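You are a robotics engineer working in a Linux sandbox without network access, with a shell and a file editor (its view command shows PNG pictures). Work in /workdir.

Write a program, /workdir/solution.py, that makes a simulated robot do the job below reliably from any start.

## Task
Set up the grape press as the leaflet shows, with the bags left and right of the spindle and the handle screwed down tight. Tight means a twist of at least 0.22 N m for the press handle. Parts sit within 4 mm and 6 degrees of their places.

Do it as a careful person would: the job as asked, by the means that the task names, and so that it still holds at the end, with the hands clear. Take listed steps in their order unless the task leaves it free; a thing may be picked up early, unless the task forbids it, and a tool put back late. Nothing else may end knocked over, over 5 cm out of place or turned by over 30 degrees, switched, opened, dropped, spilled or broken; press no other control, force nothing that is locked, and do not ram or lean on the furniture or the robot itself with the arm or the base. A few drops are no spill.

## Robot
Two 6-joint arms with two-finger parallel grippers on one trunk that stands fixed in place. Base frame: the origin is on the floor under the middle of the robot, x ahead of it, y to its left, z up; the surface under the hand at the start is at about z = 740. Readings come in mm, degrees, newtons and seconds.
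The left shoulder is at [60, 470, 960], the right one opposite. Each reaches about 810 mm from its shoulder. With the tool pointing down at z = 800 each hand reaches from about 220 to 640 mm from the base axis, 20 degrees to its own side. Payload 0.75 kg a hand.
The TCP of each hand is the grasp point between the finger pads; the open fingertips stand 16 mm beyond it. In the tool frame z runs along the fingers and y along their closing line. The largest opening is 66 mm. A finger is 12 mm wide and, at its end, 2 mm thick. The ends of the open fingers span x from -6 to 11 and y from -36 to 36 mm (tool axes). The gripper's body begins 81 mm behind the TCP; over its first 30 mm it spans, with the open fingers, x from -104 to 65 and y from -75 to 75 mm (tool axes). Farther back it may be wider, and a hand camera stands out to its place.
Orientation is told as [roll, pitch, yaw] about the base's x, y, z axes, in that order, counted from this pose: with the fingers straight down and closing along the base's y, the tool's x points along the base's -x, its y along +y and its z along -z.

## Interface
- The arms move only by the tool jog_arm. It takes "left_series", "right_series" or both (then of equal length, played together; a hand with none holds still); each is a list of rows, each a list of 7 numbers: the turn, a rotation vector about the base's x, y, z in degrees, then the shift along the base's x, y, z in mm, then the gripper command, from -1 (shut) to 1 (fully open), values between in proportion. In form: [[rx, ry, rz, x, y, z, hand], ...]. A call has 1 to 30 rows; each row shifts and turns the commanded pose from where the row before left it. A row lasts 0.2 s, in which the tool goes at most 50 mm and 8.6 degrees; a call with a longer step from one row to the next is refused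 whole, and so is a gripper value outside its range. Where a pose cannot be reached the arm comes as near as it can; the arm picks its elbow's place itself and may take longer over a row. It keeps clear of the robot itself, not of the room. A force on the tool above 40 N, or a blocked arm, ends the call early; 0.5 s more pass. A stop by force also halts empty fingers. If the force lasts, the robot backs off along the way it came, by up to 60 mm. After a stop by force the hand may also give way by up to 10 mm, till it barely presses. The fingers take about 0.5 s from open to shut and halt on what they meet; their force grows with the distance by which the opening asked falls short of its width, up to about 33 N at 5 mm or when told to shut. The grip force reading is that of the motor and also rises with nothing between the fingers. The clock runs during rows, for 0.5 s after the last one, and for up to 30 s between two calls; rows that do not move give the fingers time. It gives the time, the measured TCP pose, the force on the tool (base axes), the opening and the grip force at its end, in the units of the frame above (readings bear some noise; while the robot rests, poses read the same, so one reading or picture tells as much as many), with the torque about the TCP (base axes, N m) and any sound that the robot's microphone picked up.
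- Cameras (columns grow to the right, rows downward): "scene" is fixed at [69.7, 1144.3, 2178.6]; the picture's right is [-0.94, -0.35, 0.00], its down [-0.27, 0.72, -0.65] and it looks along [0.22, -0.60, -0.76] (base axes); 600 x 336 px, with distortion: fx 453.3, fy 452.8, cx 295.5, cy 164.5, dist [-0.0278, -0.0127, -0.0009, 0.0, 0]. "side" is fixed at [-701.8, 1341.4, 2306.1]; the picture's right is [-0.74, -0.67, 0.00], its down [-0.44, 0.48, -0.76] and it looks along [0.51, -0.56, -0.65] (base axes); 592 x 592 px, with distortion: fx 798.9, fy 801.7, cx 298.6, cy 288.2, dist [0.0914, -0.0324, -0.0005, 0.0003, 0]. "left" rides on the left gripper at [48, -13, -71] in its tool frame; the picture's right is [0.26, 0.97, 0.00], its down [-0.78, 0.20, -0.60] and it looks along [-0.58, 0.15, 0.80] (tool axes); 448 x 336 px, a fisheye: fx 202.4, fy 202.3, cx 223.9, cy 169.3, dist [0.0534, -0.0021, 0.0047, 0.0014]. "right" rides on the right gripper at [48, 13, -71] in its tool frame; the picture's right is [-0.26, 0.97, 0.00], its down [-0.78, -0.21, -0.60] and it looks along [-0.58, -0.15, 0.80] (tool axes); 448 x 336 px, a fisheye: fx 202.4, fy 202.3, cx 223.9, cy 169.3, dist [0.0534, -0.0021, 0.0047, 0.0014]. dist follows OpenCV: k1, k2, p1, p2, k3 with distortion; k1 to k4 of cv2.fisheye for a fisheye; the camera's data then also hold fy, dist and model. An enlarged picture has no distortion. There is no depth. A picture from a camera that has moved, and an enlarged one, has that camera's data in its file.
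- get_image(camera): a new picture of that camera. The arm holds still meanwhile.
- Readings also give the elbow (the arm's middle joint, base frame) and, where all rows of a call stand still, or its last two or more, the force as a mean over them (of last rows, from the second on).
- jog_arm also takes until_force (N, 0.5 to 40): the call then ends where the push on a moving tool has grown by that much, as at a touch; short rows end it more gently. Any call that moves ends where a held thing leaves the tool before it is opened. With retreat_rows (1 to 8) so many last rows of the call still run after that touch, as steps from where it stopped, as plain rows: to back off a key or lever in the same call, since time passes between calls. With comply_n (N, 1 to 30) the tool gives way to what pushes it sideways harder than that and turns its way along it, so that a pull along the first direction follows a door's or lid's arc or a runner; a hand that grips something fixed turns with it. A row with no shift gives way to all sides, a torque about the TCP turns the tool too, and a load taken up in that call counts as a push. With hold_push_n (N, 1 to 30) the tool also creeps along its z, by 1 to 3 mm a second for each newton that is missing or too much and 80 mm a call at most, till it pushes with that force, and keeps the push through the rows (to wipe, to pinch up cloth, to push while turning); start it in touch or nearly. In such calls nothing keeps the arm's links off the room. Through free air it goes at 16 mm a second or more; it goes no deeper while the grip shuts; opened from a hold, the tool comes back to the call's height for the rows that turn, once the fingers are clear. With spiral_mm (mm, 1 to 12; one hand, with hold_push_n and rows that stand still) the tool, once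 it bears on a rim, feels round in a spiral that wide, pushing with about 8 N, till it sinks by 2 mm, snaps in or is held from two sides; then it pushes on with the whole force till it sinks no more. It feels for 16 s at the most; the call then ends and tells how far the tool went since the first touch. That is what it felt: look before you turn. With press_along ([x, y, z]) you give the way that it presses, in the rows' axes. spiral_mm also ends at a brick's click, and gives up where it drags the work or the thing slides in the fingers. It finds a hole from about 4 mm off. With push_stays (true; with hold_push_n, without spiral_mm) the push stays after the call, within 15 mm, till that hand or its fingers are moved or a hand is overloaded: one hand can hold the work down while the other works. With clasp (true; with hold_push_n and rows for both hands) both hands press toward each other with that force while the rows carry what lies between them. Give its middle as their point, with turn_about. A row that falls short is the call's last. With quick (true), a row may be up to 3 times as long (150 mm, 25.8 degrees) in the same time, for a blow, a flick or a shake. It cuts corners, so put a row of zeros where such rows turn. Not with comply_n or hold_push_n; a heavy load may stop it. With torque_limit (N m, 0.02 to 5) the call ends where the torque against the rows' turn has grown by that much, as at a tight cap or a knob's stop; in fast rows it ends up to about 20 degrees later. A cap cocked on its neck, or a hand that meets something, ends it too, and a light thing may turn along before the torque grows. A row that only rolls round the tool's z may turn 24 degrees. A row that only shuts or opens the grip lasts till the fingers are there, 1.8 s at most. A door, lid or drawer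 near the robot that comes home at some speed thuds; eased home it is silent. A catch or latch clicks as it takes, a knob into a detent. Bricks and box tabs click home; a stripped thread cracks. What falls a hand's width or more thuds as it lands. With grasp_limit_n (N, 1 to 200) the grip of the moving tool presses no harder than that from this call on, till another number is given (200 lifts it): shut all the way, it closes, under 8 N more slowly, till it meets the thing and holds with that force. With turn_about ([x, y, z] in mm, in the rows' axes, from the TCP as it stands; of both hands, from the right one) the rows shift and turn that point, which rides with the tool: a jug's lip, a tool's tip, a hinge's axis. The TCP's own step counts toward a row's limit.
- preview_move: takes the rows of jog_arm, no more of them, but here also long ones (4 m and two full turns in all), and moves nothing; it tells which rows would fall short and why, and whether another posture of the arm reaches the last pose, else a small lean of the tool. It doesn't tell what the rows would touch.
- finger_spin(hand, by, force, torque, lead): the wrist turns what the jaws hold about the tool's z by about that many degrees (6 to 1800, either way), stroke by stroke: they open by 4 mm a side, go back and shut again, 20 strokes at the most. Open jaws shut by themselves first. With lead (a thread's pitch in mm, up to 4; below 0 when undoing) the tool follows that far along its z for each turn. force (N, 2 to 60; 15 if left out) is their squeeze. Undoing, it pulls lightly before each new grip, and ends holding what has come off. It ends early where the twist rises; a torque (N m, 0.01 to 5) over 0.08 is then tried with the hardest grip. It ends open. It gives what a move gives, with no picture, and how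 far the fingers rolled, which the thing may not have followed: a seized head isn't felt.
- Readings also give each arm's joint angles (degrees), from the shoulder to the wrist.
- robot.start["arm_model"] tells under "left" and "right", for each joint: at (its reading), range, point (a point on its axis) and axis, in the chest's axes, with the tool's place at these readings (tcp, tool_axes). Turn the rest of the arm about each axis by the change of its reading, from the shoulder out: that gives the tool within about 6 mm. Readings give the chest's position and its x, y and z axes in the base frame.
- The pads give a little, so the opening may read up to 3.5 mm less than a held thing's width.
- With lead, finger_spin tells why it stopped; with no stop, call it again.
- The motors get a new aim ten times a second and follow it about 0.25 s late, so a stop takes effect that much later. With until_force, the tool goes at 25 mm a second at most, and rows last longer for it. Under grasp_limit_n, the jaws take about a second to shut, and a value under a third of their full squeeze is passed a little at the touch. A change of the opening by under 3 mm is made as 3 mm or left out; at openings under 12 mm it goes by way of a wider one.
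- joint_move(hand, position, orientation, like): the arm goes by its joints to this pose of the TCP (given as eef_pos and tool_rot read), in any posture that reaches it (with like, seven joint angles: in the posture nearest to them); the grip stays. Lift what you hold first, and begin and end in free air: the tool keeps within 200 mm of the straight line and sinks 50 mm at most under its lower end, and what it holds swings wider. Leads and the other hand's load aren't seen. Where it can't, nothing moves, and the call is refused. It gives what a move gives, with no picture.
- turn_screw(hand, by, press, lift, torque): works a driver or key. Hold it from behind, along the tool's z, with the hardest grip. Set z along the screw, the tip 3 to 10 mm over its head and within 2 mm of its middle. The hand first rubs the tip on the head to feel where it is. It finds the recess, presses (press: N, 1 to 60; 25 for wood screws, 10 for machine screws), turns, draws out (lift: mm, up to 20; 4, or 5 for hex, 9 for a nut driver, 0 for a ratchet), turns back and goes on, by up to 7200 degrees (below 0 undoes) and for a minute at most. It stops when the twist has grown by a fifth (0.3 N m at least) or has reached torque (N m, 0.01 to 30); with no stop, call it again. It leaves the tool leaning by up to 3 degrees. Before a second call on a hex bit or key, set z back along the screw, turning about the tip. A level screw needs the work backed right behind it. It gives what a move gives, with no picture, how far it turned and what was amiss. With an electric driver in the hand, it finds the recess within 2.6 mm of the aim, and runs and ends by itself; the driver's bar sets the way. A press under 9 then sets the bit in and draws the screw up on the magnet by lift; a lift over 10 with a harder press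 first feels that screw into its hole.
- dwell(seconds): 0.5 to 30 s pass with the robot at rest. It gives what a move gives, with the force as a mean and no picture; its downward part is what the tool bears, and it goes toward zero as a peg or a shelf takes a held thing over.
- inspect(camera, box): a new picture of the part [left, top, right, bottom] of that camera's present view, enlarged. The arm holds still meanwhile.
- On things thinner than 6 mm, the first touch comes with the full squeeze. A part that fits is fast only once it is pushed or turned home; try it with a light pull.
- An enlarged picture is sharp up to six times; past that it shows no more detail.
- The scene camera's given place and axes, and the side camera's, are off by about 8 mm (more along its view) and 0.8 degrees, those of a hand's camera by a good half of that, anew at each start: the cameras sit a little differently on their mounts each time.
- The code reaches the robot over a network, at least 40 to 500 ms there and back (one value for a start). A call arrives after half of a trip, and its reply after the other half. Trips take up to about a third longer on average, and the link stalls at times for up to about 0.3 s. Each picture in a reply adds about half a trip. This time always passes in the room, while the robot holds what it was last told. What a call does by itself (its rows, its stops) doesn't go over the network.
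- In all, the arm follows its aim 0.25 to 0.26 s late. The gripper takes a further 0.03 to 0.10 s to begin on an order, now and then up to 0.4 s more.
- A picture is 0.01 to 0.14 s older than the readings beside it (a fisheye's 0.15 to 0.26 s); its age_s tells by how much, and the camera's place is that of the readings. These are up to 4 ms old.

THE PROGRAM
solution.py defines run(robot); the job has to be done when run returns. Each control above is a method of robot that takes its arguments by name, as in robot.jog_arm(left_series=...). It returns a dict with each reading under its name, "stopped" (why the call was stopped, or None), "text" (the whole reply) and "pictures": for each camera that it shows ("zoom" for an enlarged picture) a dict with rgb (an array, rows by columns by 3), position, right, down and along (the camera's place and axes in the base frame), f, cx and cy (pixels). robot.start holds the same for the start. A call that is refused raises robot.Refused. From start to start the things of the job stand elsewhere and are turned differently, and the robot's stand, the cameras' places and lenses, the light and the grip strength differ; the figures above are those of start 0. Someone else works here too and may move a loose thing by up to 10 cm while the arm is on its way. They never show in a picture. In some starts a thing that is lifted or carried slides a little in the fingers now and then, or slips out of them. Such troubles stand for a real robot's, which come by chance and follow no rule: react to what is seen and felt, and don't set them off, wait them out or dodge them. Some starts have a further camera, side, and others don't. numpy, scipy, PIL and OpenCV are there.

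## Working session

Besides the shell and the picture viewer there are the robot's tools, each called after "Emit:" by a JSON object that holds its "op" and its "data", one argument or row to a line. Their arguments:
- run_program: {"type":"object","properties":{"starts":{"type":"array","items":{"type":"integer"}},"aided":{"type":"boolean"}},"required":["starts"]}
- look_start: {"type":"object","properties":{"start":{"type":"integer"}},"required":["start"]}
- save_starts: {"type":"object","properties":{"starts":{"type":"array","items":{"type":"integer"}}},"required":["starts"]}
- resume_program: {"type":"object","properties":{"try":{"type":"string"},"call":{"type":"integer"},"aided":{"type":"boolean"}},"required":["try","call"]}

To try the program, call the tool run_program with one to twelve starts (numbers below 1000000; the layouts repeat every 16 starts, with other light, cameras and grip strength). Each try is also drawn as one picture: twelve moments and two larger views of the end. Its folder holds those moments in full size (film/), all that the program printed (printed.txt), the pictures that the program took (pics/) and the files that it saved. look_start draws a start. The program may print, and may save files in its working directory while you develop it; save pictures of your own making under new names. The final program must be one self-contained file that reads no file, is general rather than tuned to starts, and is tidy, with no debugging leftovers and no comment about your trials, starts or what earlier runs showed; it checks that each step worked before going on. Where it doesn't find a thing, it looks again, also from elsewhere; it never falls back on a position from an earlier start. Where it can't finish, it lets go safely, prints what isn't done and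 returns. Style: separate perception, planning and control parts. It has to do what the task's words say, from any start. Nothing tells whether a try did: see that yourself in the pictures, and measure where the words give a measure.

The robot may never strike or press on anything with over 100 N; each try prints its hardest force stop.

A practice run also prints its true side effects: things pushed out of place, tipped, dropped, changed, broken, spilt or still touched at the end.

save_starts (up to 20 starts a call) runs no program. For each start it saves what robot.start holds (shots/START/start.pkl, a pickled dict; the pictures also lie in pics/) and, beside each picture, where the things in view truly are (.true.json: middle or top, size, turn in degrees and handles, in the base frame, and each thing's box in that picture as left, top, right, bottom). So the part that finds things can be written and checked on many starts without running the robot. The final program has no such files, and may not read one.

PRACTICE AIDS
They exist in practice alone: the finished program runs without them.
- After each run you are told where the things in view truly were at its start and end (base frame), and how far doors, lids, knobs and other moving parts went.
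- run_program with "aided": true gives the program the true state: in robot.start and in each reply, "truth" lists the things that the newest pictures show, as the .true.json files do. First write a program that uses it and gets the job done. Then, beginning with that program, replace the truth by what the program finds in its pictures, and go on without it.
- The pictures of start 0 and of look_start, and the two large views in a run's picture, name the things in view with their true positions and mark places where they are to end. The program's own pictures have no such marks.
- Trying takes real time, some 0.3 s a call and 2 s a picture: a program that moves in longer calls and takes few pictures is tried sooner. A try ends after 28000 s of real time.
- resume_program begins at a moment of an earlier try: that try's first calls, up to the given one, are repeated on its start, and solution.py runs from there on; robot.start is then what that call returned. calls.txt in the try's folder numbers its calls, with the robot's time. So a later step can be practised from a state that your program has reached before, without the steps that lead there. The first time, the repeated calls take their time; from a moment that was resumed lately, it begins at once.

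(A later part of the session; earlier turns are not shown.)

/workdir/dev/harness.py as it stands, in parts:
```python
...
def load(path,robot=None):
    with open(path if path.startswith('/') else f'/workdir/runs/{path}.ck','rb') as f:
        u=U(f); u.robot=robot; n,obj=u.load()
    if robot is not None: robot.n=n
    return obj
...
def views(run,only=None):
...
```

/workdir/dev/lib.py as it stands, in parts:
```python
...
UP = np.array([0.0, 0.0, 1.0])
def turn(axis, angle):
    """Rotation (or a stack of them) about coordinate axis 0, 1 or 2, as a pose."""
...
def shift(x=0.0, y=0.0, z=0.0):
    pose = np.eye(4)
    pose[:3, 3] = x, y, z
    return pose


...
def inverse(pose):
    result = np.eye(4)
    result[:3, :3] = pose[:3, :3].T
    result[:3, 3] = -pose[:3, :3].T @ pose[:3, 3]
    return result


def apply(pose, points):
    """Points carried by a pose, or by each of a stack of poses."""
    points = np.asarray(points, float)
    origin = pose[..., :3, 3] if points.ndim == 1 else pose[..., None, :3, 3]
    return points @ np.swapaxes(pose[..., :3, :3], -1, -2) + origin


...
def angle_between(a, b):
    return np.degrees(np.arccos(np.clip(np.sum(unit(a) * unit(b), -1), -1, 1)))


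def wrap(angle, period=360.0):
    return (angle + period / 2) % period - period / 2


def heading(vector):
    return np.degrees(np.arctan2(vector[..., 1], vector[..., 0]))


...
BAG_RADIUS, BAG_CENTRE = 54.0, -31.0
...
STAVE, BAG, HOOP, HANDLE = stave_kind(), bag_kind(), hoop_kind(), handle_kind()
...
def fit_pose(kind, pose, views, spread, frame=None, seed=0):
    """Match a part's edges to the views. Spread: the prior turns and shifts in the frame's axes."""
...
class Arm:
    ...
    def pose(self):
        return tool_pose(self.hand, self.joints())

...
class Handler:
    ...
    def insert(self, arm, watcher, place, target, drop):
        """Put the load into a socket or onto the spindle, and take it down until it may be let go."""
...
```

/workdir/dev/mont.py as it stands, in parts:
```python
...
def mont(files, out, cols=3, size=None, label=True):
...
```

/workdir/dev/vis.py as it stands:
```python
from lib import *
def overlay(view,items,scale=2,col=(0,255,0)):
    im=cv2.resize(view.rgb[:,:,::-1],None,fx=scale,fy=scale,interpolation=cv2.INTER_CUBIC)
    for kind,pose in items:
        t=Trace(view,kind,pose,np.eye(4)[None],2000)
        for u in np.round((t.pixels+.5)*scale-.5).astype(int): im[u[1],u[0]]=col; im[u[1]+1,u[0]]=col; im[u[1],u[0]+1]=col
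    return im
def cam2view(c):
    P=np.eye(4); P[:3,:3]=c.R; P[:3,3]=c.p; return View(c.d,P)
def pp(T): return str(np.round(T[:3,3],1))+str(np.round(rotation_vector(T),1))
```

```bash
cd /workdir; for s in 64 66 67 73 76 79; do echo "--- $s"; grep -E "^slide|miss|Trouble|PREVIEW|STOPPED|SYNC|placed|let go|Error|shut|far" runs/035_start$s/log.txt | cut -c1-170 | sed 's/doubt.*//' ; done | head -230
```

```text
--- 64
   shut 45.0 for 45.4 [-0.4  0.3 -1.1]
      far 0 [-2.3 -1.2 -5.2] [-0.05 -0.55 -0.06 -0.13 -0.01  0.08] [-1. -1.  1.  1. -1. -1.] [-0.09 -0.12  0.23 -0.01 -0.08 -0.  ] [9.5, 11.1, -7.1]
   let go at [-0.7  0.1  2.6]
   placed bag share 0.89 n 192 d [-0.8  0.4 -0. ] [-0.  -0.   0.7] err [-0.9 -4.6 -0.   0. ] 
   shut 45.0 for 42.5 [ 0.3 -0.6 -0.4]
   let go at [ 0.3 -0.2  2.6]
   placed bag share 0.77 n 261 d [ 0.1 -1.8  0.1] [-0.  -0.  -0.5] err [ 0.5 -6.3  0.1  0. ] 
   miss 1.8 0.5
slide call 278 left tilt 15 pad [-2. 19. 54.] gap 14 cost 0.8
   shut 45.0 for 42.5 [2.4 1.7 0.7]
   let go at [ 0.6 -0.4  1. ]
   placed bag share 0.84 n 131 d [ 2.6 -1.   0. ] [0.  0.  0.4] err [ 0.  -6.6  0.   0. ] 
   miss 2.8 0.4
slide call 303 left tilt 20 pad [-2. 19. 55.] gap 14 cost 0.8
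   shut 45.0 for 42.5 [ 1.2 -0.1  0.2]
   let go at [ 1.8 -1.4  2.3]
   placed bag share 0.94 n 150 d [ 1.7 -1.8  0. ] [-0.  -0.   0.3] err [ 1.2 -6.3  0.   0. ] 
   miss 2.4 0.3
   shut 45.0 for 45.4 [ 1.1 -0.4  0. ]
   let go at [0.4 0.4 1.7]
   placed bag share 0.82 n 103 d [ 0.4 -1.8 -0. ] [ 0.  -0.  -0.6] err [ 0.3 -4.8 -0.   0. ] 
   shut 42.5 for 42.5 [ 0.2 -0.8  0.7]
      far 0 [-3.9 -0.1 -8.4] [-0.18 -1.16  1.08 -0.74 -1.02  0.64] [-1. -1.  1. -1. -1.  1.] [-0.05 -0.02  0.22  0.05 -0.02 -0.21] [12.6, -19.9, -5.3]
   let go at [0.3 0.8 4.3]
   placed bag share 0.78 n 333 d [0.1 1.2 0. ] [-0.  -0.  -0.1] err [-2.2 -6.3  0.   0. ] 
   miss 1.2 0.1
--- 66
   shut 45.0 for 42.5 [-1.3  0.3 -0.3]
      far 0 [-0.4  0.1 -6.5] [-0.01 -0.84  0.49 -0.12 -0.09  0.26] [-1. -1.  1. -1. -1.  1.] [ 0.11 -0.31  0.28 -0.47 -0.2   0.32] [11.8, 17.5, -5.6]
      far 0 [0.2 1.4 6.6] [-0.01  0.69 -0.09 -0.19 -0.01  0.14] [-1.  1.  1. -1. -1.  1.] [ 0.1  -0.88  0.52 -0.52 -0.22  0.44] [1.6, 1.9, 0.5]
   let go at [-0.1 -0.   2. ]
   placed bag share 0.84 n 292 d [ 0.1 -0.6  0.1] [ 0.   0.  -0.4] err [1.5 4.9 0.1 0. ] 
   miss 0.6 0.4
slide call 237 right tilt 35 pad [-2. 19. 55.] gap 11 cost 0.9
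   shut 45.0 for 42.5 [-0.9  0.8 -1.3]
   let go at [0.5 0.3 1.1]
   placed bag share 0.99 n 164 d [-0.7 -0.8  0. ] [-0.  -0.   1.6] err [1.7 4.6 0.  0. ] 
   miss 1.1 1.6
slide call 256 right tilt 35 pad [-2. 19. 55.] gap 14 cost 0.9
   shut 45.0 for 42.5 [0.1 0.4 0.2]
   let go at [-0.7 -0.3  0.9]
   placed bag share 0.97 n 117 d [-1.2 -0.9 -0. ] [0.  0.  0.3] err [ 1.3  4.5 -0.   0. ] 
   miss 1.5 0.3
   shut 45.0 for 44.2 [ 0.6 -0.3  0.9]
      far 0 [0.6 0.5 5.5] [ 0.01  0.47  0.17 -0.14 -0.35 -0.07] [ 1.  1.  1. -1. -1.  1.] [ 0.22 -0.22 -0.1  -0.22  0.07  0.3 ] [-1.9, -1.8, 5.9]
   let go at [0.  0.4 8.6]
   placed bag share 0.76 n 147 d [ 0.1 -1.7 -0. ] [-0.   0.   0.4] err [ 2.1  3.7 -0.   0. ] 
   miss 1.7 0.4
slide call 332 right tilt 15 pad [ -2. -19.  60.] gap 11 cost 1.0
   shut 45.0 for 42.5 [ 0.5 -0.5 -0.8]
   let go at [1.2 0.3 1.8]
   placed bag share 0.84 n 125 d [1.6 1.2 0. ] [-0.  -0.  -0.2] err [1.6 3.6 0.  0. ] 
   miss 1.9 0.2
slide call 358 right tilt 20 pad [ -2. -19.  66.] gap 11 cost 1.3
   shut 43.4 for 42.5 [-0.1 -0.1 -0.4]
   let go at [0.1 0.3 1.5]
   placed bag share 0.87 n 119 d [-0.4  0.4  0. ] [-0.   0.  -0.1] err [1.6 3.9 0.  0. ] 
   miss 0.6 0.1
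--- 67
   shut 45.0 for 45.4 [-0.6  0.5 -1.1]
   let go at [-1.3 -0.4  1.3]
   placed bag share 0.85 n 199 d [-0.1 -0.8  0. ] [-0.   0.  -0.7] err [-1.   2.2  0.   0. ] 
      far 0 [ 0.3 -2.3  5.9] [-0.25  0.58 -0.18  0.15  0.67  0.31] [-1.  1. -1.  1. -1. -1.] [0. 0. 0. 0. 0. 0.] [-2.9, 2.1, 2.8]
   shut 45.0 for 42.5 [-0.7 -0.6  1.2]
   let go at [0.5 0.2 1.7]
   placed bag share 0.79 n 317 d [ 0.9 -1.6  0.1] [-0.  -0.  -0.2] err [-3.1  2.7  0.1  0. ] 
   miss 1.8 0.2
slide call 278 left tilt 40 pad [-2. 19. 55.] gap 11 cost 1.0
   shut 44.7 for 42.5 [0.8 0.5 0.7]
   let go at [1.1 0.3 1.5]
   placed bag share 0.91 n 205 d [ 1.4 -2.2  0. ] [ 0.  -0.  -1.2] err [-2.5  2.1  0.   0. ] 
   miss 2.7 1.2
slide call 302 left tilt 40 pad [-2. 19. 55.] gap 11 cost 1.0
   shut 44.2 for 42.5 [1.6 0.4 0.5]
   let go at [ 0.4 -0.2  2.2]
   placed bag share 0.93 n 212 d [ 2.7 -2.3  0. ] [ 0. -0. -2.] err [-2.3  2.1  0.   0. ] 
   miss 3.5 2.0
   shut 43.7 for 42.5 [ 1.  -0.1  2.3]
   let go at [0.8 0.  1.4]
   placed bag share 0.64 n 238 d [ 1.1 -1.5  0.1] [-0. -0.  0.] err [-2.9  2.8  0.1  0. ] 
   miss 1.8 0.0
   shut 45.0 for 44.2 [ 1.4 -0.2  1.4]
      far 0 [-1.3 -2.1 -5.1] [ 0.12 -0.   -0.57 -0.18  0.29  0.01] [ 1.  1.  1. -1. -1.  1.] [ 0.01  0.13 -0.27 -0.15  0.15  0.03] [2.4, 2.6, -0.2]
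   let go at [-0.2  0.4  8.2]
   placed bag share 0.72 n 199 d [ 0.3 -0.6  0. ] [ 0.   0.  -0.1] err [-2.3  1.7  0.   0. ] 
   miss 0.7 0.1
slide call 436 right tilt 35 pad [ -2. -19.  66.] gap 11 cost 1.7
   shut 40.8 for 42.5 [-0.8 -0.7 -1.5]
   let go at [ 1.2 -1.4  0.3]
   placed bag share 0.68 n 109 d [ 0.4  0.3 -0. ] [0.  0.  2.5] err [-2.2  0.6 -0.   0. ] 
   miss 0.5 2.5
slide call 464 right tilt 35 pad [ -2. -19.  66.] gap 11 cost 1.6
   shut 36.9 for 42.5 [-0.1  0.9  1.8]
   let go at [ 0.6 -1.1  1.1]
   placed bag share 0.69 n 111 d [ 2.2  0.6 -0. ] [-0.  0.  5.] err [-3.4  0.9 -0.   0. ] 
   miss 2.3 5.0
--- 73
   shut 44.3 for 42.5 [-0.  -0.3 -0.9]
   let go at [-0.1 -0.5  3.3]
   placed bag share 0.72 n 304 d [ 1.6 -2.3  0.1] [ 0.  -0.  -0.2] err [-2.2 -3.5  0.1  0. ] 
   miss 2.7 0.2
slide call 240 right tilt 30 pad [-2. 19. 55.] gap 11 cost 0.9
   shut 44.2 for 42.5 [-0.7  1.9 -0.8]
   let go at [0.7 0.3 0.3]
   placed bag share 0.68 n 136 d [ 0.4 -0.8  0. ] [0.  0.  0.4] err [-2.3 -3.   0.   0. ] 
   miss 0.9 0.4
slide call 259 right tilt 30 pad [-2. 19. 55.] gap 11 cost 0.9
   shut 43.8 for 42.5 [-0.6  0.1 -1.4]
   let go at [ 0.4 -0.3  0.4]
   placed bag share 0.69 n 139 d [ 0.6 -1.4  0. ] [0.  0.  0.1] err [-2.1 -2.6  0.   0. ] 
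   miss 1.5 0.1
   shut 45.1 for 42.5 [0.9 0.5 0.8]
   let go at [ 0.3 -0.4  6. ]
   placed bag share 0.78 n 163 d [ 0.7  1.1 -0. ] [-0.  -0.  -0.7] err [-3.3 -3.2 -0.   0. ] 
   miss 1.3 0.7
--- 76
   shut 45.2 for 42.5 [ 0.7  0.4 -0.6]
      far 0 [-2.  -2.4 -5.1] [ 0.03 -0.36 -0.15 -0.23 -0.21  0.14] [ 1.  1.  1. -1. -1.  1.] [-0.01  0.04 -0.03 -0.    0.05 -0.04] [-6.3, -7.2, -1.2]
   let go at [-0.5 -0.3  0.8]
   placed bag share 0.87 n 301 d [-0.7 -1.2  0.1] [ 0.  -0.  -0.2] err [ 3.2 -0.5  0.1  0. ] 
   miss 1.4 0.2
slide call 239 right tilt 30 pad [-1. 14. 55.] gap 18 cost 0.7
   shut 45.5 for 44.2 [ 0.3 -0.6 -0.3]
   let go at [-0.  -0.   0.8]
   placed bag share 0.73 n 145 d [-0.5  0.2  0. ] [0.  0.  0.1] err [ 3.3 -0.1  0.   0. ] 
   miss 0.5 0.1
slide call 261 right tilt 30 pad [-2. 19. 55.] gap 14 cost 0.9
   shut 45.2 for 42.5 [-0.5  1.2  0.2]
   let go at [ 0.  -0.8  1.3]
   placed bag share 0.71 n 142 d [-1.2 -2.2  0. ] [0.  0.  0.2] err [ 3.7 -0.4  0.   0. ] 
   miss 2.5 0.2
   shut 45.2 for 42.5 [-1.2  0.6 -1.1]
   let go at [1.6 0.9 5.2]
   placed bag share 0.85 n 185 d [ 2.7  1.8 -0. ] [ 0.  -0.   0.2] err [ 2.6 -0.4 -0.   0. ] 
   miss 3.3 0.2
--- 79
   shut 44.5 for 42.5 [ 0.2 -0.6 -0.2]
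      far 0 [-2.9 -0.8 -7.9] [-0.1  -0.4  -0.56 -0.02  0.32 -0.37] [-1. -1.  1.  1. -1. -1.] [ 0.02 -0.06 -0.06  0.03  0.1   0.02] [13.7, 17.9, -5.7]
      far 0 [ 1.9 -0.6  6.2] [ 0.1   0.44  0.29  0.   -0.46  0.14] [ 1.  1.  1. -1. -1.  1.] [ 0.02 -0.39 -0.53 -0.23  0.29 -0.23] [0.6, 2.1, 2.2]
   let go at [-0.4  0.1  2.4]
   placed bag share 0.74 n 312 d [-0.1  1.2  0. ] [ 0.  -0.   1.6] err [-4.2  1.3  0.   0. ] 
   miss 1.2 1.6
slide call 244 right tilt 30 pad [-2. 19. 55.] gap 14 cost 0.9
   shut 44.5 for 42.5 [ 0.3 -0.1 -0.9]
   let go at [-0.7 -0.5  0.2]
   placed bag share 0.79 n 159 d [ 0.2 -2.   0. ] [ 0.   0.  -0.6] err [-3.9  2.2  0.   0. ] 
   miss 2.0 0.6
slide call 264 right tilt 30 pad [-2. 19. 55.] gap 14 cost 0.9
   shut 44.5 for 42.5 [-0.   0.1  0.4]
   let go at [ 0.1  0.2 -0.3]
   placed bag share 0.78 n 155 d [ 0.3 -1.5  0. ] [ 0.   0.  -0.9] err [-3.8  1.7  0.   0. ] 
   miss 1.5 0.9
      far 0 [-2.7 -0.1 -8.7] [-0.09 -0.   -0.96  0.06  0.63 -0.4 ] [-1.  1.  1. -1. -1. -1.] [-0.08  0.   -0.05  0.15  0.06 -0.31] [7.0, 4.6, 0.9]
      far 2 [-1.2 -0.8 -7.1] [ 0.03 -0.   -1.04  0.09  0.9  -0.4 ] [ 1.  1.  1. -1. -1.  1.] [-0.03  0.   -0.32 -0.02  0.2  -0.16] [12.0, 5.7, 0.7]
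   shut 45.2 for 44.2 [0.4 0.6 2.3]
   let go at [-0.2 -0.2  3.9]
   placed bag share 0.79 n 172 d [ 0.7 -0.4  0. ] [ 0.  -0.   0.8] err [-3.7  1.8  0.   0. ] 
   miss 0.8 0.8
slide call 341 right tilt 20 pad [ -2. -19.  66.] gap 11 cost 1.3
   shut 44.1 for 42.5 [ 1.   1.5 -0.7]
   let go at [0.2 0.6 0.9]
   placed bag share 0.90 n 146 d [ 0.7  1.2 -0. ] [-0.  -0.   0.2] err [-4.7  1.4 -0.   0. ] 
   miss 1.4 0.2
slide call 366 right tilt 20 pad [ -2. -19.  66.] gap 11 cost 1.3
   shut 43.7 for 42.5 [ 1.1 -0.9  0.4]
   let go at [ 0.  -0.3  1.3]
   placed bag share 0.92 n 146 d [-0.9 -0.  -0. ] [ 0.  -0.  -0.4] err [-5.3  2.1 -0.   0. ] 
   miss 0.9 0.4
```

```bash
cd /workdir; sed -n '/== 1/,$p' runs/035_start76/log.txt | cut -c1-150; cat dev/look.py; cat src/40_perception.py
```

```text
== 1
bag call 284 right tilt 20 w 43 drop 2 cost 2.0 True
   close bag share 0.95 n 155 d [ 0.7 -0.  -7.3] [-0. -0.  4.] err [ 2.5 -0.5 -7.3  0. ] doubt [0.7 0.6 0.3 0.2 0.3 0.5]
   close bag share 0.79 n 127 d [-0.4 -0.1  1.6] [ 0.1  0.  -0.1] err [ 2.1 -0.7 -5.7  0. ] doubt [0.4 0.4 0.3 0.1 0.3 0.4]
   at grasp [-1.3  0.1 -1.2]
   shut 45.2 for 42.5 [-1.2  0.6 -1.1]
   anchor right share 0.93 n 141 d [ 0.3 -0.1 -0.3] [ 0.1  0.1 -0. ] err None doubt [0.1 0.1 0.1 0.2 0.3 0.4]
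   anchor left share 0.78 n 403 d [-0.5  0.2  0.2] [-0.  -0.1 -0. ] err None doubt [0.1 0.  0.1 0.1 0.3 0.2]
   held bag share 0.73 n 262 d [-0.8  0.4  4.1] [-0.7  0.2 -0.7] err [ 3.6 -1.2 -0.1  1. ] doubt [0.6 0.2 0.3 0.3 0.5 0.3]
   down 69 [-0.3 -0.9 67.6]
   down 48 [-2.1 -0.4 45.9]
   down 27 [ 0.9  0.5 27. ]
   anchor right share 0.96 n 223 d [ 0.3 -0.2 -1.2] [-0.   0.1  0. ] err None doubt [0.1 0.1 0.1 0.2 0.3 0.4]
   anchor left share 0.85 n 614 d [-0.4  0.1  0.1] [-0.1  0.  -0.1] err None doubt [0.1 0.  0.1 0.1 0.2 0.1]
   held bag share 0.74 n 138 d [-0.7 -0.  -0.4] [-0.1  0.5  0.3] err [ 3.2 -1.  -0.9  0. ] doubt [0.5 0.6 0.4 0.4 0.4 0.4]
   down 9 [-0.3 -0.8 10.4]
   anchor right share 0.98 n 268 d [ 0.3 -0.2 -0.9] [-0.   0.1 -0. ] err None doubt [0.1 0.1 0.1 0.1 0.2 0.3]
   anchor left share 0.87 n 684 d [-0.5  0.   0.1] [-0.1  0.  -0.1] err None doubt [0.1 0.  0.1 0.1 0.2 0.1]
   held bag share 0.77 n 144 d [-0.5 -0.4  0.2] [-0.6  0.5 -0.2] err [ 3.  -1.2  0.2  1. ] doubt [0.5 0.6 0.3 0.4 0.4 0.4]
   let go at [1.6 0.9 5.2]
   anchor right share 0.98 n 485 d [ 0.2 -0.2 -1. ] [0.  0.1 0. ] err None doubt [0.1 0.  0.1 0.1 0.1 0.2]
   anchor left share 0.87 n 677 d [-0.4  0.   0.1] [-0.1  0.  -0.1] err None doubt [0.1 0.  0.1 0.1 0.2 0.1]
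   placed bag share 0.85 n 185 d [ 2.7  1.8 -0. ] [ 0.  -0.   0.2] err [ 2.6 -0.4 -0.   0. ] doubt [0.  0.  0.3 0.3 0.3 0.1]
   miss 3.3 0.2
The bag sits 3.3 mm and 0.2 degrees from its place.
wall 590 cpu 33 MB 204 {'jog_arm': (141, 331), 'joint_move': (2, 1), 'preview_move': (49, 26), 'dwell': (70, 80), 'get_image': (18, 25), 'inspect': (7
"""look.py RUN calls(list) kindname x y z yaw : montage of views with an overlay"""
import sys; sys.path.insert(0,'/workdir/dev')
from vis import *; import harness as H; from mont import mont
import lib
run=sys.argv[1]; V=H.views(run,set(eval(sys.argv[2])))
items=[(getattr(lib,sys.argv[3]),shift(*map(float,sys.argv[4:7]))@turn(2,float(sys.argv[7])))] if len(sys.argv)>3 else []
for d in V: print(d['n'],d['hand'],d['readings'].round(),d['view'].doubt)
mont([overlay(d['view'],items,1) for d in V],'/workdir/view/a.png',3,420)


# ======================================================================================
# Perception
# ======================================================================================

class View:
    """A picture, the pose of the camera that took it, and the solids known to be in its way."""

    def __init__(self, picture, pose, screens=()):
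        self.picture, self.rgb, self.pose, self.screens = picture, picture["rgb"], pose, list(screens)
        self.focal = np.array([picture["f"], picture.get("fy", picture["f"])])
        self.centre = np.array([picture["cx"], picture["cy"]])
        self.fisheye = np.array(picture["dist"][:4]) if picture.get("model") == "fisheye" else None
        self.size = np.array(self.rgb.shape[1::-1])
        self.doubt = None  # how far the camera may be from its pose along each axis, where that matters

    @property
    def eye(self):
        return self.pose[:3, 3]

    def behind(self, screens):
        """The same view with more things known to be in its way."""
        return View(self.picture, self.pose, self.screens + screens)

    def bend(self, angle):
        return angle * np.polyval(np.append(self.fisheye[::-1], 1), angle ** 2)

    def project(self, points):
        local = (points - self.eye) @ self.pose[:3, :3]
        if self.fisheye is None:
            scale = 1 / np.maximum(local[..., 2], 1e-3)
        else:
            radius = np.hypot(local[..., 0], local[..., 1]) + 1e-9
            scale = self.bend(np.minimum(np.arctan2(radius, local[..., 2]), 1.6)) / radius
        return local[..., :2] * scale[..., None] * self.focal + self.centre

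    def rays(self, pixels):
        flat = (np.asarray(pixels, float) - self.centre) / self.focal
        radius = np.linalg.norm(flat, axis=-1, keepdims=True) + 1e-9
        table = np.linspace(0, 1.5, 300)
        angle = np.arctan(radius) if self.fisheye is None else np.interp(radius, self.bend(table), table)
        return np.concatenate([flat / radius * np.sin(angle), np.cos(angle)], -1) @ self.pose[:3, :3].T

    def on_level(self, pixels, z):
        rays = self.rays(pixels)
        return self.eye + rays * (z - self.eye[2]) / np.minimum(rays[..., 2:], -1e-3)

    def frames(self, pixels, border=3):
        inside = ((pixels >= border) & (pixels <= self.size - 1 - border)).all(-1)
        return inside if self.fisheye is None else inside & (np.linalg.norm(pixels - self.centre, axis=-1) < 235)

    def smooth(self):
        return cv2.GaussianBlur(self.rgb.astype(np.float32), (0, 0), 0.8)

    def clear(self):
        """Mask of the pixels whose line of sight reaches the table."""
        pixels = np.dstack(np.meshgrid(*(np.arange(1.5, size, 4) for size in self.size)))
        behind = hidden(self.eye, self.on_level(pixels, TABLE_Z).reshape(-1, 3), self.screens, 2.0)
        mask = self.frames(pixels, 0) & ~behind.reshape(pixels.shape[:2])
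        return cv2.resize(mask.astype(np.float32), tuple(map(int, self.size)))

    def tints(self):
        """Logarithms of red over green, blue over green, and green, each against the table's."""
        pixels = np.dstack(np.meshgrid(*(np.arange(0, size, 4) for size in self.size)))
        x, y, _ = np.moveaxis(self.on_level(pixels, TABLE_Z), -1, 0)
        table = (self.clear[::4, ::4] > 0.9) & (x > 320) & (x < 700) & (np.abs(y) < 550)
        colours = self.smooth[::4, ::4][table] if table.sum() > 50 else self.smooth.reshape(-1, 3)
        red, green, blue = np.moveaxis(np.log((self.smooth + 4) / (np.median(colours, 0) + 4)), -1, 0)
        return np.dstack([red - green, blue - green, green])

    def edge_maps(self):
        """Edge strength and direction (as a vector of doubled angle), ever more blurred."""
        gx, gy = (contrast(cv2.Sobel(self.smooth, -1, *order) / 4, self.smooth) for order in ((1, 0), (0, 1)))
        field = np.dstack([(gx * gx - gy * gy).sum(2), 2 * (gx * gy).sum(2)])
        energy = (gx * gx + gy * gy).sum(2)
        floor = 0.04 ** 2 + 4 * np.median(energy) + 0.7 * cv2.GaussianBlur(energy, (0, 0), 1.5)
        field /= (energy + floor)[..., None]
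        return {blur: cv2.GaussianBlur(field, (0, 0), blur) for blur in (1, 2, 4, 8)}


def contrast(change, colour):
    """A colour change relative to the brightness, with changes of hue counted double."""
    tone = unit(colour + 10)
    lighter = np.sum(change * tone, -1, keepdims=True) * tone
    return (2 * change - lighter) / (np.linalg.norm(colour, axis=-1, keepdims=True) + 40)


def sample(image, pixels):
    grid = pixels.reshape(len(pixels), -1, 2).astype(np.float32)
    values = cv2.remap(image, grid, None, cv2.INTER_LINEAR, borderMode=cv2.BORDER_REPLICATE)
    return values.reshape(pixels.shape[:-1] + image.shape[2:])


def hidden(eye, points, screens, grow):
    result = np.zeros(len(points), bool)
    for solid, pose in screens:
        back = inverse(pose)
        result |= solid.blocks(apply(back, eye), apply(back, points), grow)
    return result


def facing_edges(kind, pose, eye):
    """The edges of a part that show from the eye if nothing else is in the way."""
    edges = placed_edges(kind.edges, pose)
    front = np.einsum("nfk,nk->nf", edges[:, 6:12].reshape(-1, 2, 3), eye - edges[:, :3]) > 0
    edges = edges[(front[:, 0] != front[:, 1]) | (front.all(1) & (edges[:, 12] > 0))]
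    return edges[~hidden(eye, edges[:, :3], [(solid, pose) for solid in kind.shell], -0.3)]


NUDGE = 0.01  # of the prior spread, for derivatives


class Trace:
    """A part's visible edges in one view, and how they move there with each of the nudges."""

    def __init__(self, view, kind, pose, nudges, most=500):
        edges = facing_edges(kind, pose, view.eye)
        edges = edges[view.frames(view.project(edges[:, :3]))]
        edges = edges[~hidden(view.eye, edges[:, :3], view.screens, 2.0)]
        edges = edges[::max(1, len(edges) // most)]
        self.view, self.points = view, edges[:, :3]
        self.pixels = view.project(self.points)
        self.tangents = unit(view.project(self.points + 0.1 * edges[:, 3:6]) - self.pixels)
        self.normals = self.tangents[:, ::-1] * [-1, 1]
        self.motion = (view.project(apply(nudges, self.points)) - self.pixels) / NUDGE
        self.across = np.einsum("knc,nc->nk", self.motion, self.normals)
        self.slack = max(1.0, kind.roughness * view.focal[0] / np.linalg.norm(apply(pose, kind.middle) - view.eye))  # pixels

    def support(self, guesses, blur, stride):
        """How well the picture's edges agree with each guess."""
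        pixels = self.pixels[::stride] + np.tensordot(guesses, self.motion[:, ::stride], 1)
        nx, ny = self.normals[::stride].T
        field = sample(self.view.edge_maps[blur], pixels)
        return field[..., 0] @ (nx * nx - ny * ny) + field[..., 1] @ (2 * nx * ny)

    def nearest_edges(self, reach):
        """For each point the offset across it to the best edge nearby, and that edge's strength."""
        steps = np.arange(-reach - 1, reach + 1.1, 0.5)
        grid = (self.pixels[:, None, None] + self.normals[:, None, None] * steps[:, None, None]
                + self.tangents[:, None, None] * np.arange(-3, 3.1, 1.5)[:, None])
        colours = sample(self.view.smooth, grid).mean(2)
        strength = np.linalg.norm(contrast(colours[:, 2:] - colours[:, :-2], colours.mean(1, keepdims=True)), axis=-1)
        before, peak, after = strength[:, :-2], strength[:, 1:-1], strength[:, 2:]
        steps = steps[2:-2]
        merit = np.where((peak >= before) & (peak >= after), np.sqrt(peak) / (1 + (steps / reach) ** 2), 0)
        best = np.arange(len(merit)), merit.argmax(1)
        fine = 0.25 * (before[best] - after[best]) / np.minimum(before[best] - 2 * peak[best] + after[best], -1e-9)
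        return steps[best[1]] + np.clip(fine, -0.5, 0.5), peak[best] * (merit[best] > 0)


class Fit:
    """A measured pose, the share and number of edge points found where it puts them, and its doubt."""

    def __init__(self, pose, share=0.0, count=0, doubt=np.full(6, np.inf)):
        self.pose, self.share, self.count, self.doubt = pose, share, count, doubt


def search_pose(traces, rng, swarm=1200):
    """The best-supported guess, in units of the spread, by a swarm that closes in on it."""
    across = np.vstack([trace.across for trace in traces])
    stiffness, size = across.T @ across / len(across), across.shape[1]
    stride = max(1, len(across) // 200)
    guesses = rng.normal(size=(swarm, size)) * rng.choice([0.5, 1.2], (swarm, 1))
    blurs = [blur for blur in (8, 4, 4, 2, 2, 1, 1) if blur <= max(2, np.sqrt(np.trace(stiffness)) / 2)]
    for blur in blurs:
        support = sum(trace.support(guesses, blur, stride) for trace in traces)
        merit = support / max(support.max(), 1e-6) - 0.012 * (guesses ** 2).sum(1)
        elite = guesses[np.argsort(-merit)[:swarm // 20]]
        scatter = np.linalg.cholesky(np.linalg.inv(4 * np.eye(size) + 3 * stiffness / blur ** 2))
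        guesses = np.vstack([elite, np.repeat(elite, 19, 0) + rng.normal(size=(19 * len(elite), size)) @ scatter.T])
    return guesses[0]


def fit_pose(kind, pose, views, spread, frame=None, seed=0):
    """Match a part's edges to the views. Spread: the prior turns and shifts in the frame's axes."""
    frame = pose @ shift(*kind.middle) if frame is None else frame
    spread, doubted = np.array(spread, float), [view for view in views if view.doubt is not None]
    x = np.zeros(6 + 3 * len(doubted))

    def seen_from(view, x):
        """The part's pose as one view has it: each doubted view has a shift of its own."""
        moved = frame @ screw(x[:6] * spread) @ inverse(frame) @ pose
        return shift(*x[6:].reshape(-1, 3)[doubted.index(view)] * view.doubt) @ moved if view in doubted else moved

    def trace_in(view):
        now = seen_from(view, x)
        return Trace(view, kind, now, np.array([seen_from(view, x + step) for step in NUDGE * np.eye(len(x))]) @ inverse(now))

    for reach in (None, 3, 2, 1.5):
        traces = [trace for trace in map(trace_in, views) if len(trace.points) >= 12]
        if not traces:
            return Fit(pose)
        if reach is None:
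            x = search_pose(traces, np.random.default_rng(seed))
            continue
        offsets, strengths = map(np.concatenate, zip(*(trace.nearest_edges(reach * trace.slack) for trace in traces)))
        slack = np.concatenate([np.full(len(trace.points), trace.slack) for trace in traces])
        offsets, across = offsets / slack, np.vstack([trace.across for trace in traces]) / slack[:, None]
        trust, step = strengths ** 2 / (strengths ** 2 + 0.025 ** 2), np.zeros(len(x))
        for _ in range(4):
            weights = trust / (1 + ((offsets - across @ step) / (reach / 3)) ** 2) / 1.5 ** 2
            information = across.T @ (across * weights[:, None]) + np.eye(len(x))
            step = np.linalg.solve(information, across.T @ (weights * offsets) - x)
        x = x + step
    good = (np.abs(offsets - across @ step) < 1.0) & (strengths > 0.015)
    return Fit(seen_from(None, x), good.mean(), good.sum(), np.sqrt(np.diag(np.linalg.inv(information)))[:6] * spread)


def best_fit(kind, pose, views, spread, frame=None, widenings=(1, 2, 4)):
    """Fit with ever wider priors until most of the edges are found."""
    fits = []
    for seed, widening in enumerate(widenings):
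        fits.append(fit_pose(kind, pose, views, widening * np.array(spread), frame, seed))
        if fits[-1].share > 0.78:
            break
    return max(fits, key=lambda fit: fit.share - 0.03 * fits.index(fit))
```

```bash
cd /workdir; cat /tmp/g.py; python3 /tmp/g.py 035_start76 318 345; python3 dev/look.py 035_start76 "range(325,352)"
```

```text
import sys; sys.path.insert(0,'/workdir/dev')
from lib import *; import pickle
np.set_printoptions(suppress=True,linewidth=220)
G=pickle.load(open(f'/workdir/runs/{sys.argv[1]}/glides.pk','rb'))
for g in G:
    if int(sys.argv[2])<=g['n']<=int(sys.argv[3]): print(g['n'],g['hand'][0],int(g['fine']),'want',g['want'].round(1),'got-want',(g['got']-g['want']).round(1)[1:3],'aim-read',(g['aim']-g['readings']).round(1)[1:3],'read',g['readings'].round(1)[1:3],'miss',g['miss'].round(1),'F',np.round(g['force']))
318 r 1 want [  36.3   26.8   92.6  -15.8   44.9 -134.4] got-want [0. 0.] aim-read [-0.7 -0.4] read [26.5 92.9] miss [ 0.9  0.5 -0. ] F [2. 1. 2.]
325 r 0 want [  38.5   28.5   89.8  -16.9   45.9 -131.5] got-want [ 0.2 -0.4] aim-read [-0.8 -0.7] read [28.4 89.7] miss [ 1.2 -1.9 -0.3] F [-9. -8. -2.]
326 r 1 want [  38.5   28.7   89.4  -16.9   46.4 -131.6] got-want [ 0.1 -0.3] aim-read [-0.9 -0.6] read [28.6 89.4] miss [ 2.2 -1.3  0.4] F [-8. -6. -2.]
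327 r 1 want [  38.5   28.8   89.1  -16.8   46.7 -131.6] got-want [-0. -0.] aim-read [-0.9 -0.7] read [28.5 89.4] miss [0.8 0.5 0.5] F [-4. -4. -2.]
328 r 0 want [  38.5   30.2   90.7  -17.7   43.4 -130.4] got-want [-0.3  0.3] aim-read [-0.4 -0.3] read [29.6 91.3] miss [-0.3 -0.8  1.3] F [2. 2. 1.]
335 r 1 want [  38.3   29.9   92.8  -18.3   40.1 -129.8] got-want [ 0.2 -0.1] aim-read [-0.6 -0.1] read [29.9 93. ] miss [-2.2  0.8 -1.7] F [1. 2. 2.]
336 r 1 want [  38.3   30.1   92.4  -18.2   40.7 -129.9] got-want [-0.   0.3] aim-read [-0.6 -1.1] read [29.9 93. ] miss [-2.5 -0.3 -1.8] F [-8. -6. -2.]
337 r 1 want [  38.3   30.1   92.4  -18.2   40.7 -129.9] got-want [0.  0.1] aim-read [-0.6 -1.1] read [29.9 92.8] miss [-0.8 -0.9 -0.8] F [-8. -6. -2.]
338 r 1 want [  38.3   30.1   92.4  -18.2   40.7 -129.9] got-want [0.  0.1] aim-read [-0.6 -1.1] read [29.9 92.7] miss [-0.6 -0.7 -0.6] F [-7. -6. -3.]
339 r 1 want [  38.3   30.1   92.3  -18.2   40.7 -129.9] got-want [ 0.  -0.3] aim-read [-0.6 -0.8] read [29.9 92.4] miss [0.8 0.7 0.9] F [-5. -4. -1.]
340 r 1 want [  38.3   30.2   92.2  -18.2   40.8 -129.9] got-want [ 0.  -0.2] aim-read [-0.7 -0.8] read [29.9 92.3] miss [1.  0.9 1. ] F [-5. -4. -0.]
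341 r 1 want [  38.4   30.2   92.2  -18.2   40.9 -129.9] got-want [-0.  -0.2] aim-read [-0.7 -0.7] read [29.9 92.3] miss [1.2 1.1 1.1] F [-4. -3.  0.]
342 r 1 want [  38.4   30.2   92.2  -18.2   40.9 -129.9] got-want [ 0.  -0.1] aim-read [-0.7 -0.7] read [29.9 92.3] miss [1.6 0.9 1.1] F [-1. -0. -0.]
344 r 0 want [  38.3   27.1   90.2  -16.6   45.4 -132.1] got-want [-0.2  0.5] aim-read [-1.8 -1.3] read [26.6 91. ] miss [-0.2 -0.6 -0.4] F [-0. -0. -6.]
330 right [  38.   30.   91.  -16.   44. -127.] None
331 right [  38.   30.   91.  -16.   44. -127.] [0.30349981 0.34605502 0.52596802]
333 left [ 23.  52.  54.  68.  71. -96.] None
334 left [ 23.  52.  54.  68.  71. -96.] [0.27741914 0.42695705 0.2820161 ]
346 right [  38.   27.   91.  -15.   45. -129.] None
347 right [  38.   27.   91.  -15.   45. -129.] [0.27429237 0.29126605 0.3687716 ]
349 left [ 23.  52.  54.  68.  71. -96.] None
350 left [ 23.  52.  54.  68.  71. -96.] [0.27722027 0.4282519  0.28148448]
```

View /workdir/view/a.png

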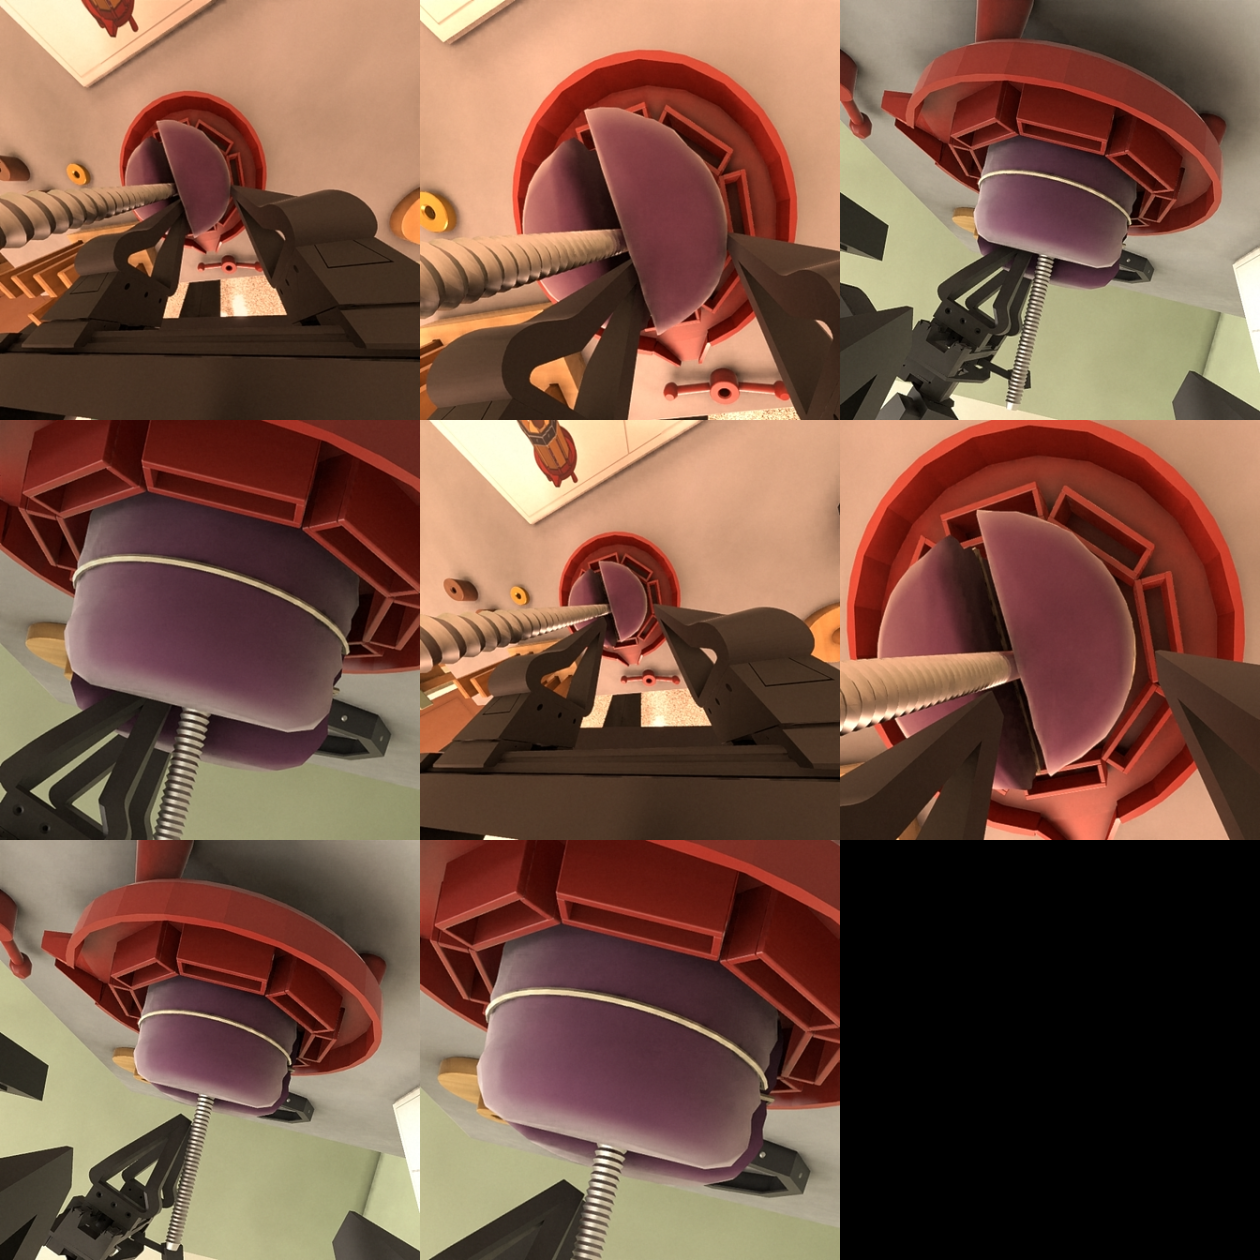

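```bash
cd /workdir; cat > dev/bagfits.py <<'EOF'
import sys; sys.path.insert(0,'/workdir/dev')
from lib import *; import lib, harness as H, glob, os, re, pickle
BASES={0:(510,50),1:(560,-50),2:(510,-50),3:(560,0),4:(560,-50),5:(560,-50),6:(560,0),7:(560,-100),8:(510,-100),9:(510,-150),10:(510,-50),11:(560,0),12:(510,-150),13:(510,-50),14:(510,50),15:(560,-100)}
def cases(pattern,by,kind):
    for path in sorted(glob.glob(f'/workdir/runs/{pattern}')):
        run=os.path.basename(path); s=int(run.split('start')[1])
        if not os.path.exists(path+'/fits.pk'): continue
        u=H.U(open(path+'/fits.pk','rb')); u.robot=None; F=u.load()
        base=H.load(run+'/survey').cell.base; true=shift(*BASES[s%16],740)
        seen=set(); chosen=[]
        for f in F:
            if f['by']==by and f['kind'] is kind and f['truth'] and f['n'] not in seen and np.linalg.norm(f['pose'][:2,3]-base[:2,3])<100:
                seen.add(f['n']); chosen.append(f)
        V={d['n']:d['view'] for d in H.views(run,{n for f in chosen for n in f['views']})}
        for f in chosen:
            yield dict(f,run=run,base=base,true=true,V=[V[n] for n in f['views']])
def error(c,pose):
    m=apply(c['true']@inverse(c['base'])@pose,c['kind'].middle)-c['truth']['centre']
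    return np.r_[m,wrap(heading((inverse(c['base'])@pose)[:3,0])-c['truth']['yaw']),angle_between(pose[:3,2],UP)-c['truth']['tilt']]
EOF
cat > /tmp/b1.py <<'EOF'
import sys; sys.path.insert(0,'/workdir/dev')
from bagfits import *
bf=H._bf
def old(c,views):
    fit=bf(BAG,c['pose'],views,[0.7,0.7,1.5,1.5,1.5,1.5]); level=bf(BAG,c['pose'],views,[0.05,0.05,2,2.5,2.5,0.1],widenings=(1,2))
    return level if level.share>fit.share-0.15 else fit
def wide(c,views,n=3):
    fits=[fit_pose(BAG,c['pose'],views,[0.05,0.05,4,2,2,0.1],c['pose']@shift(x=BAG_CENTRE),seed) for seed in range(n)]
    return max(fits,key=lambda f:f.share)
E=[]
for c in cases('03[45]_start*','check',BAG):
    fs=[old(c,c['V']),wide(c,c['V']),wide(c,c['V'][:1])]
    e=[error(c,f.pose) for f in fs]; E.append(e)
    if max(np.hypot(*x[:2]) for x in e)>1.6 or max(abs(x[3]) for x in e)>1.6: print(c['run'],c['n'],len(c['V']),*[f"| {f.share:.2f} {x[[0,1,3]].round(1)}" for f,x in zip(fs,e)])
E=np.array(E); print(len(E)); print(E.mean(0).round(2)); print(E.std(0).round(2))
EOF
python3 /tmp/b1.py
```

```text
035_start64 425 2 | 0.78 [-1.9  0.2 -4.1] | 0.79 [-1.8  0.2 -3.9] | 0.79 [ 1.  -0.2 -0.1]
035_start67 464 1 | 0.68 [ 0.4 -1.7 -1.5] | 0.73 [ 0.7 -1.5 -0.8] | 0.73 [ 0.7 -1.5 -0.8]
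035_start67 492 1 | 0.69 [-0.8 -1.5 -3. ] | 0.67 [-0.6 -1.5 -2.7] | 0.67 [-0.6 -1.5 -2.7]
55
[[ 0.01 -0.22 -0.   -0.18  0.01]
 [ 0.02 -0.21  0.02 -0.14  0.01]
 [ 0.14 -0.22  0.   -0.09  0.  ]]
[[0.48 0.57 0.21 0.77 0.07]
 [0.47 0.56 0.03 0.7  0.01]
 [0.45 0.55 0.01 0.48 0.  ]]
```

```bash
cd /workdir; cat > /tmp/b2.py <<'EOF'
import sys; sys.path.insert(0,'/workdir/dev')
from bagfits import *; from vis import *; from mont import mont
ims=[]
for c in cases('035_start6[47]','check',BAG):
    if (c['run'][-2:],c['n']) in (('67',464),('67',492),('64',425)):
        t=c['base']@inverse(c['true'])@shift(*c['truth']['centre'])@turn(2,c['truth']['yaw'])@shift(z=-35)
        print(c['truth'])
        for v in c['V'][:1]:
            ims+= [overlay(v,[(BAG,t)],1),overlay(v,[(BAG,c['fit'])],1)]
mont(ims,'/workdir/view/a.png',2,480)
EOF
python3 /tmp/b2.py
```

```text
{'name': 'grape bag', 'centre': [512.0, 20.0, 815.0], 'size': [46.0, 107.0, 70.0], 'yaw': -86.0, 'tilt': 0, 'foot_top_z': [780.0, 850.0]}
{'name': 'grape bag', 'centre': [560.0, -29.0, 815.0], 'size': [46.0, 107.0, 70.0], 'yaw': -86.0, 'tilt': 0, 'foot_top_z': [780.0, 850.0]}
{'name': 'grape bag', 'centre': [563.0, -29.0, 815.0], 'size': [46.0, 107.0, 70.0], 'yaw': -82.0, 'tilt': 0, 'foot_top_z': [780.0, 850.0]}
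```

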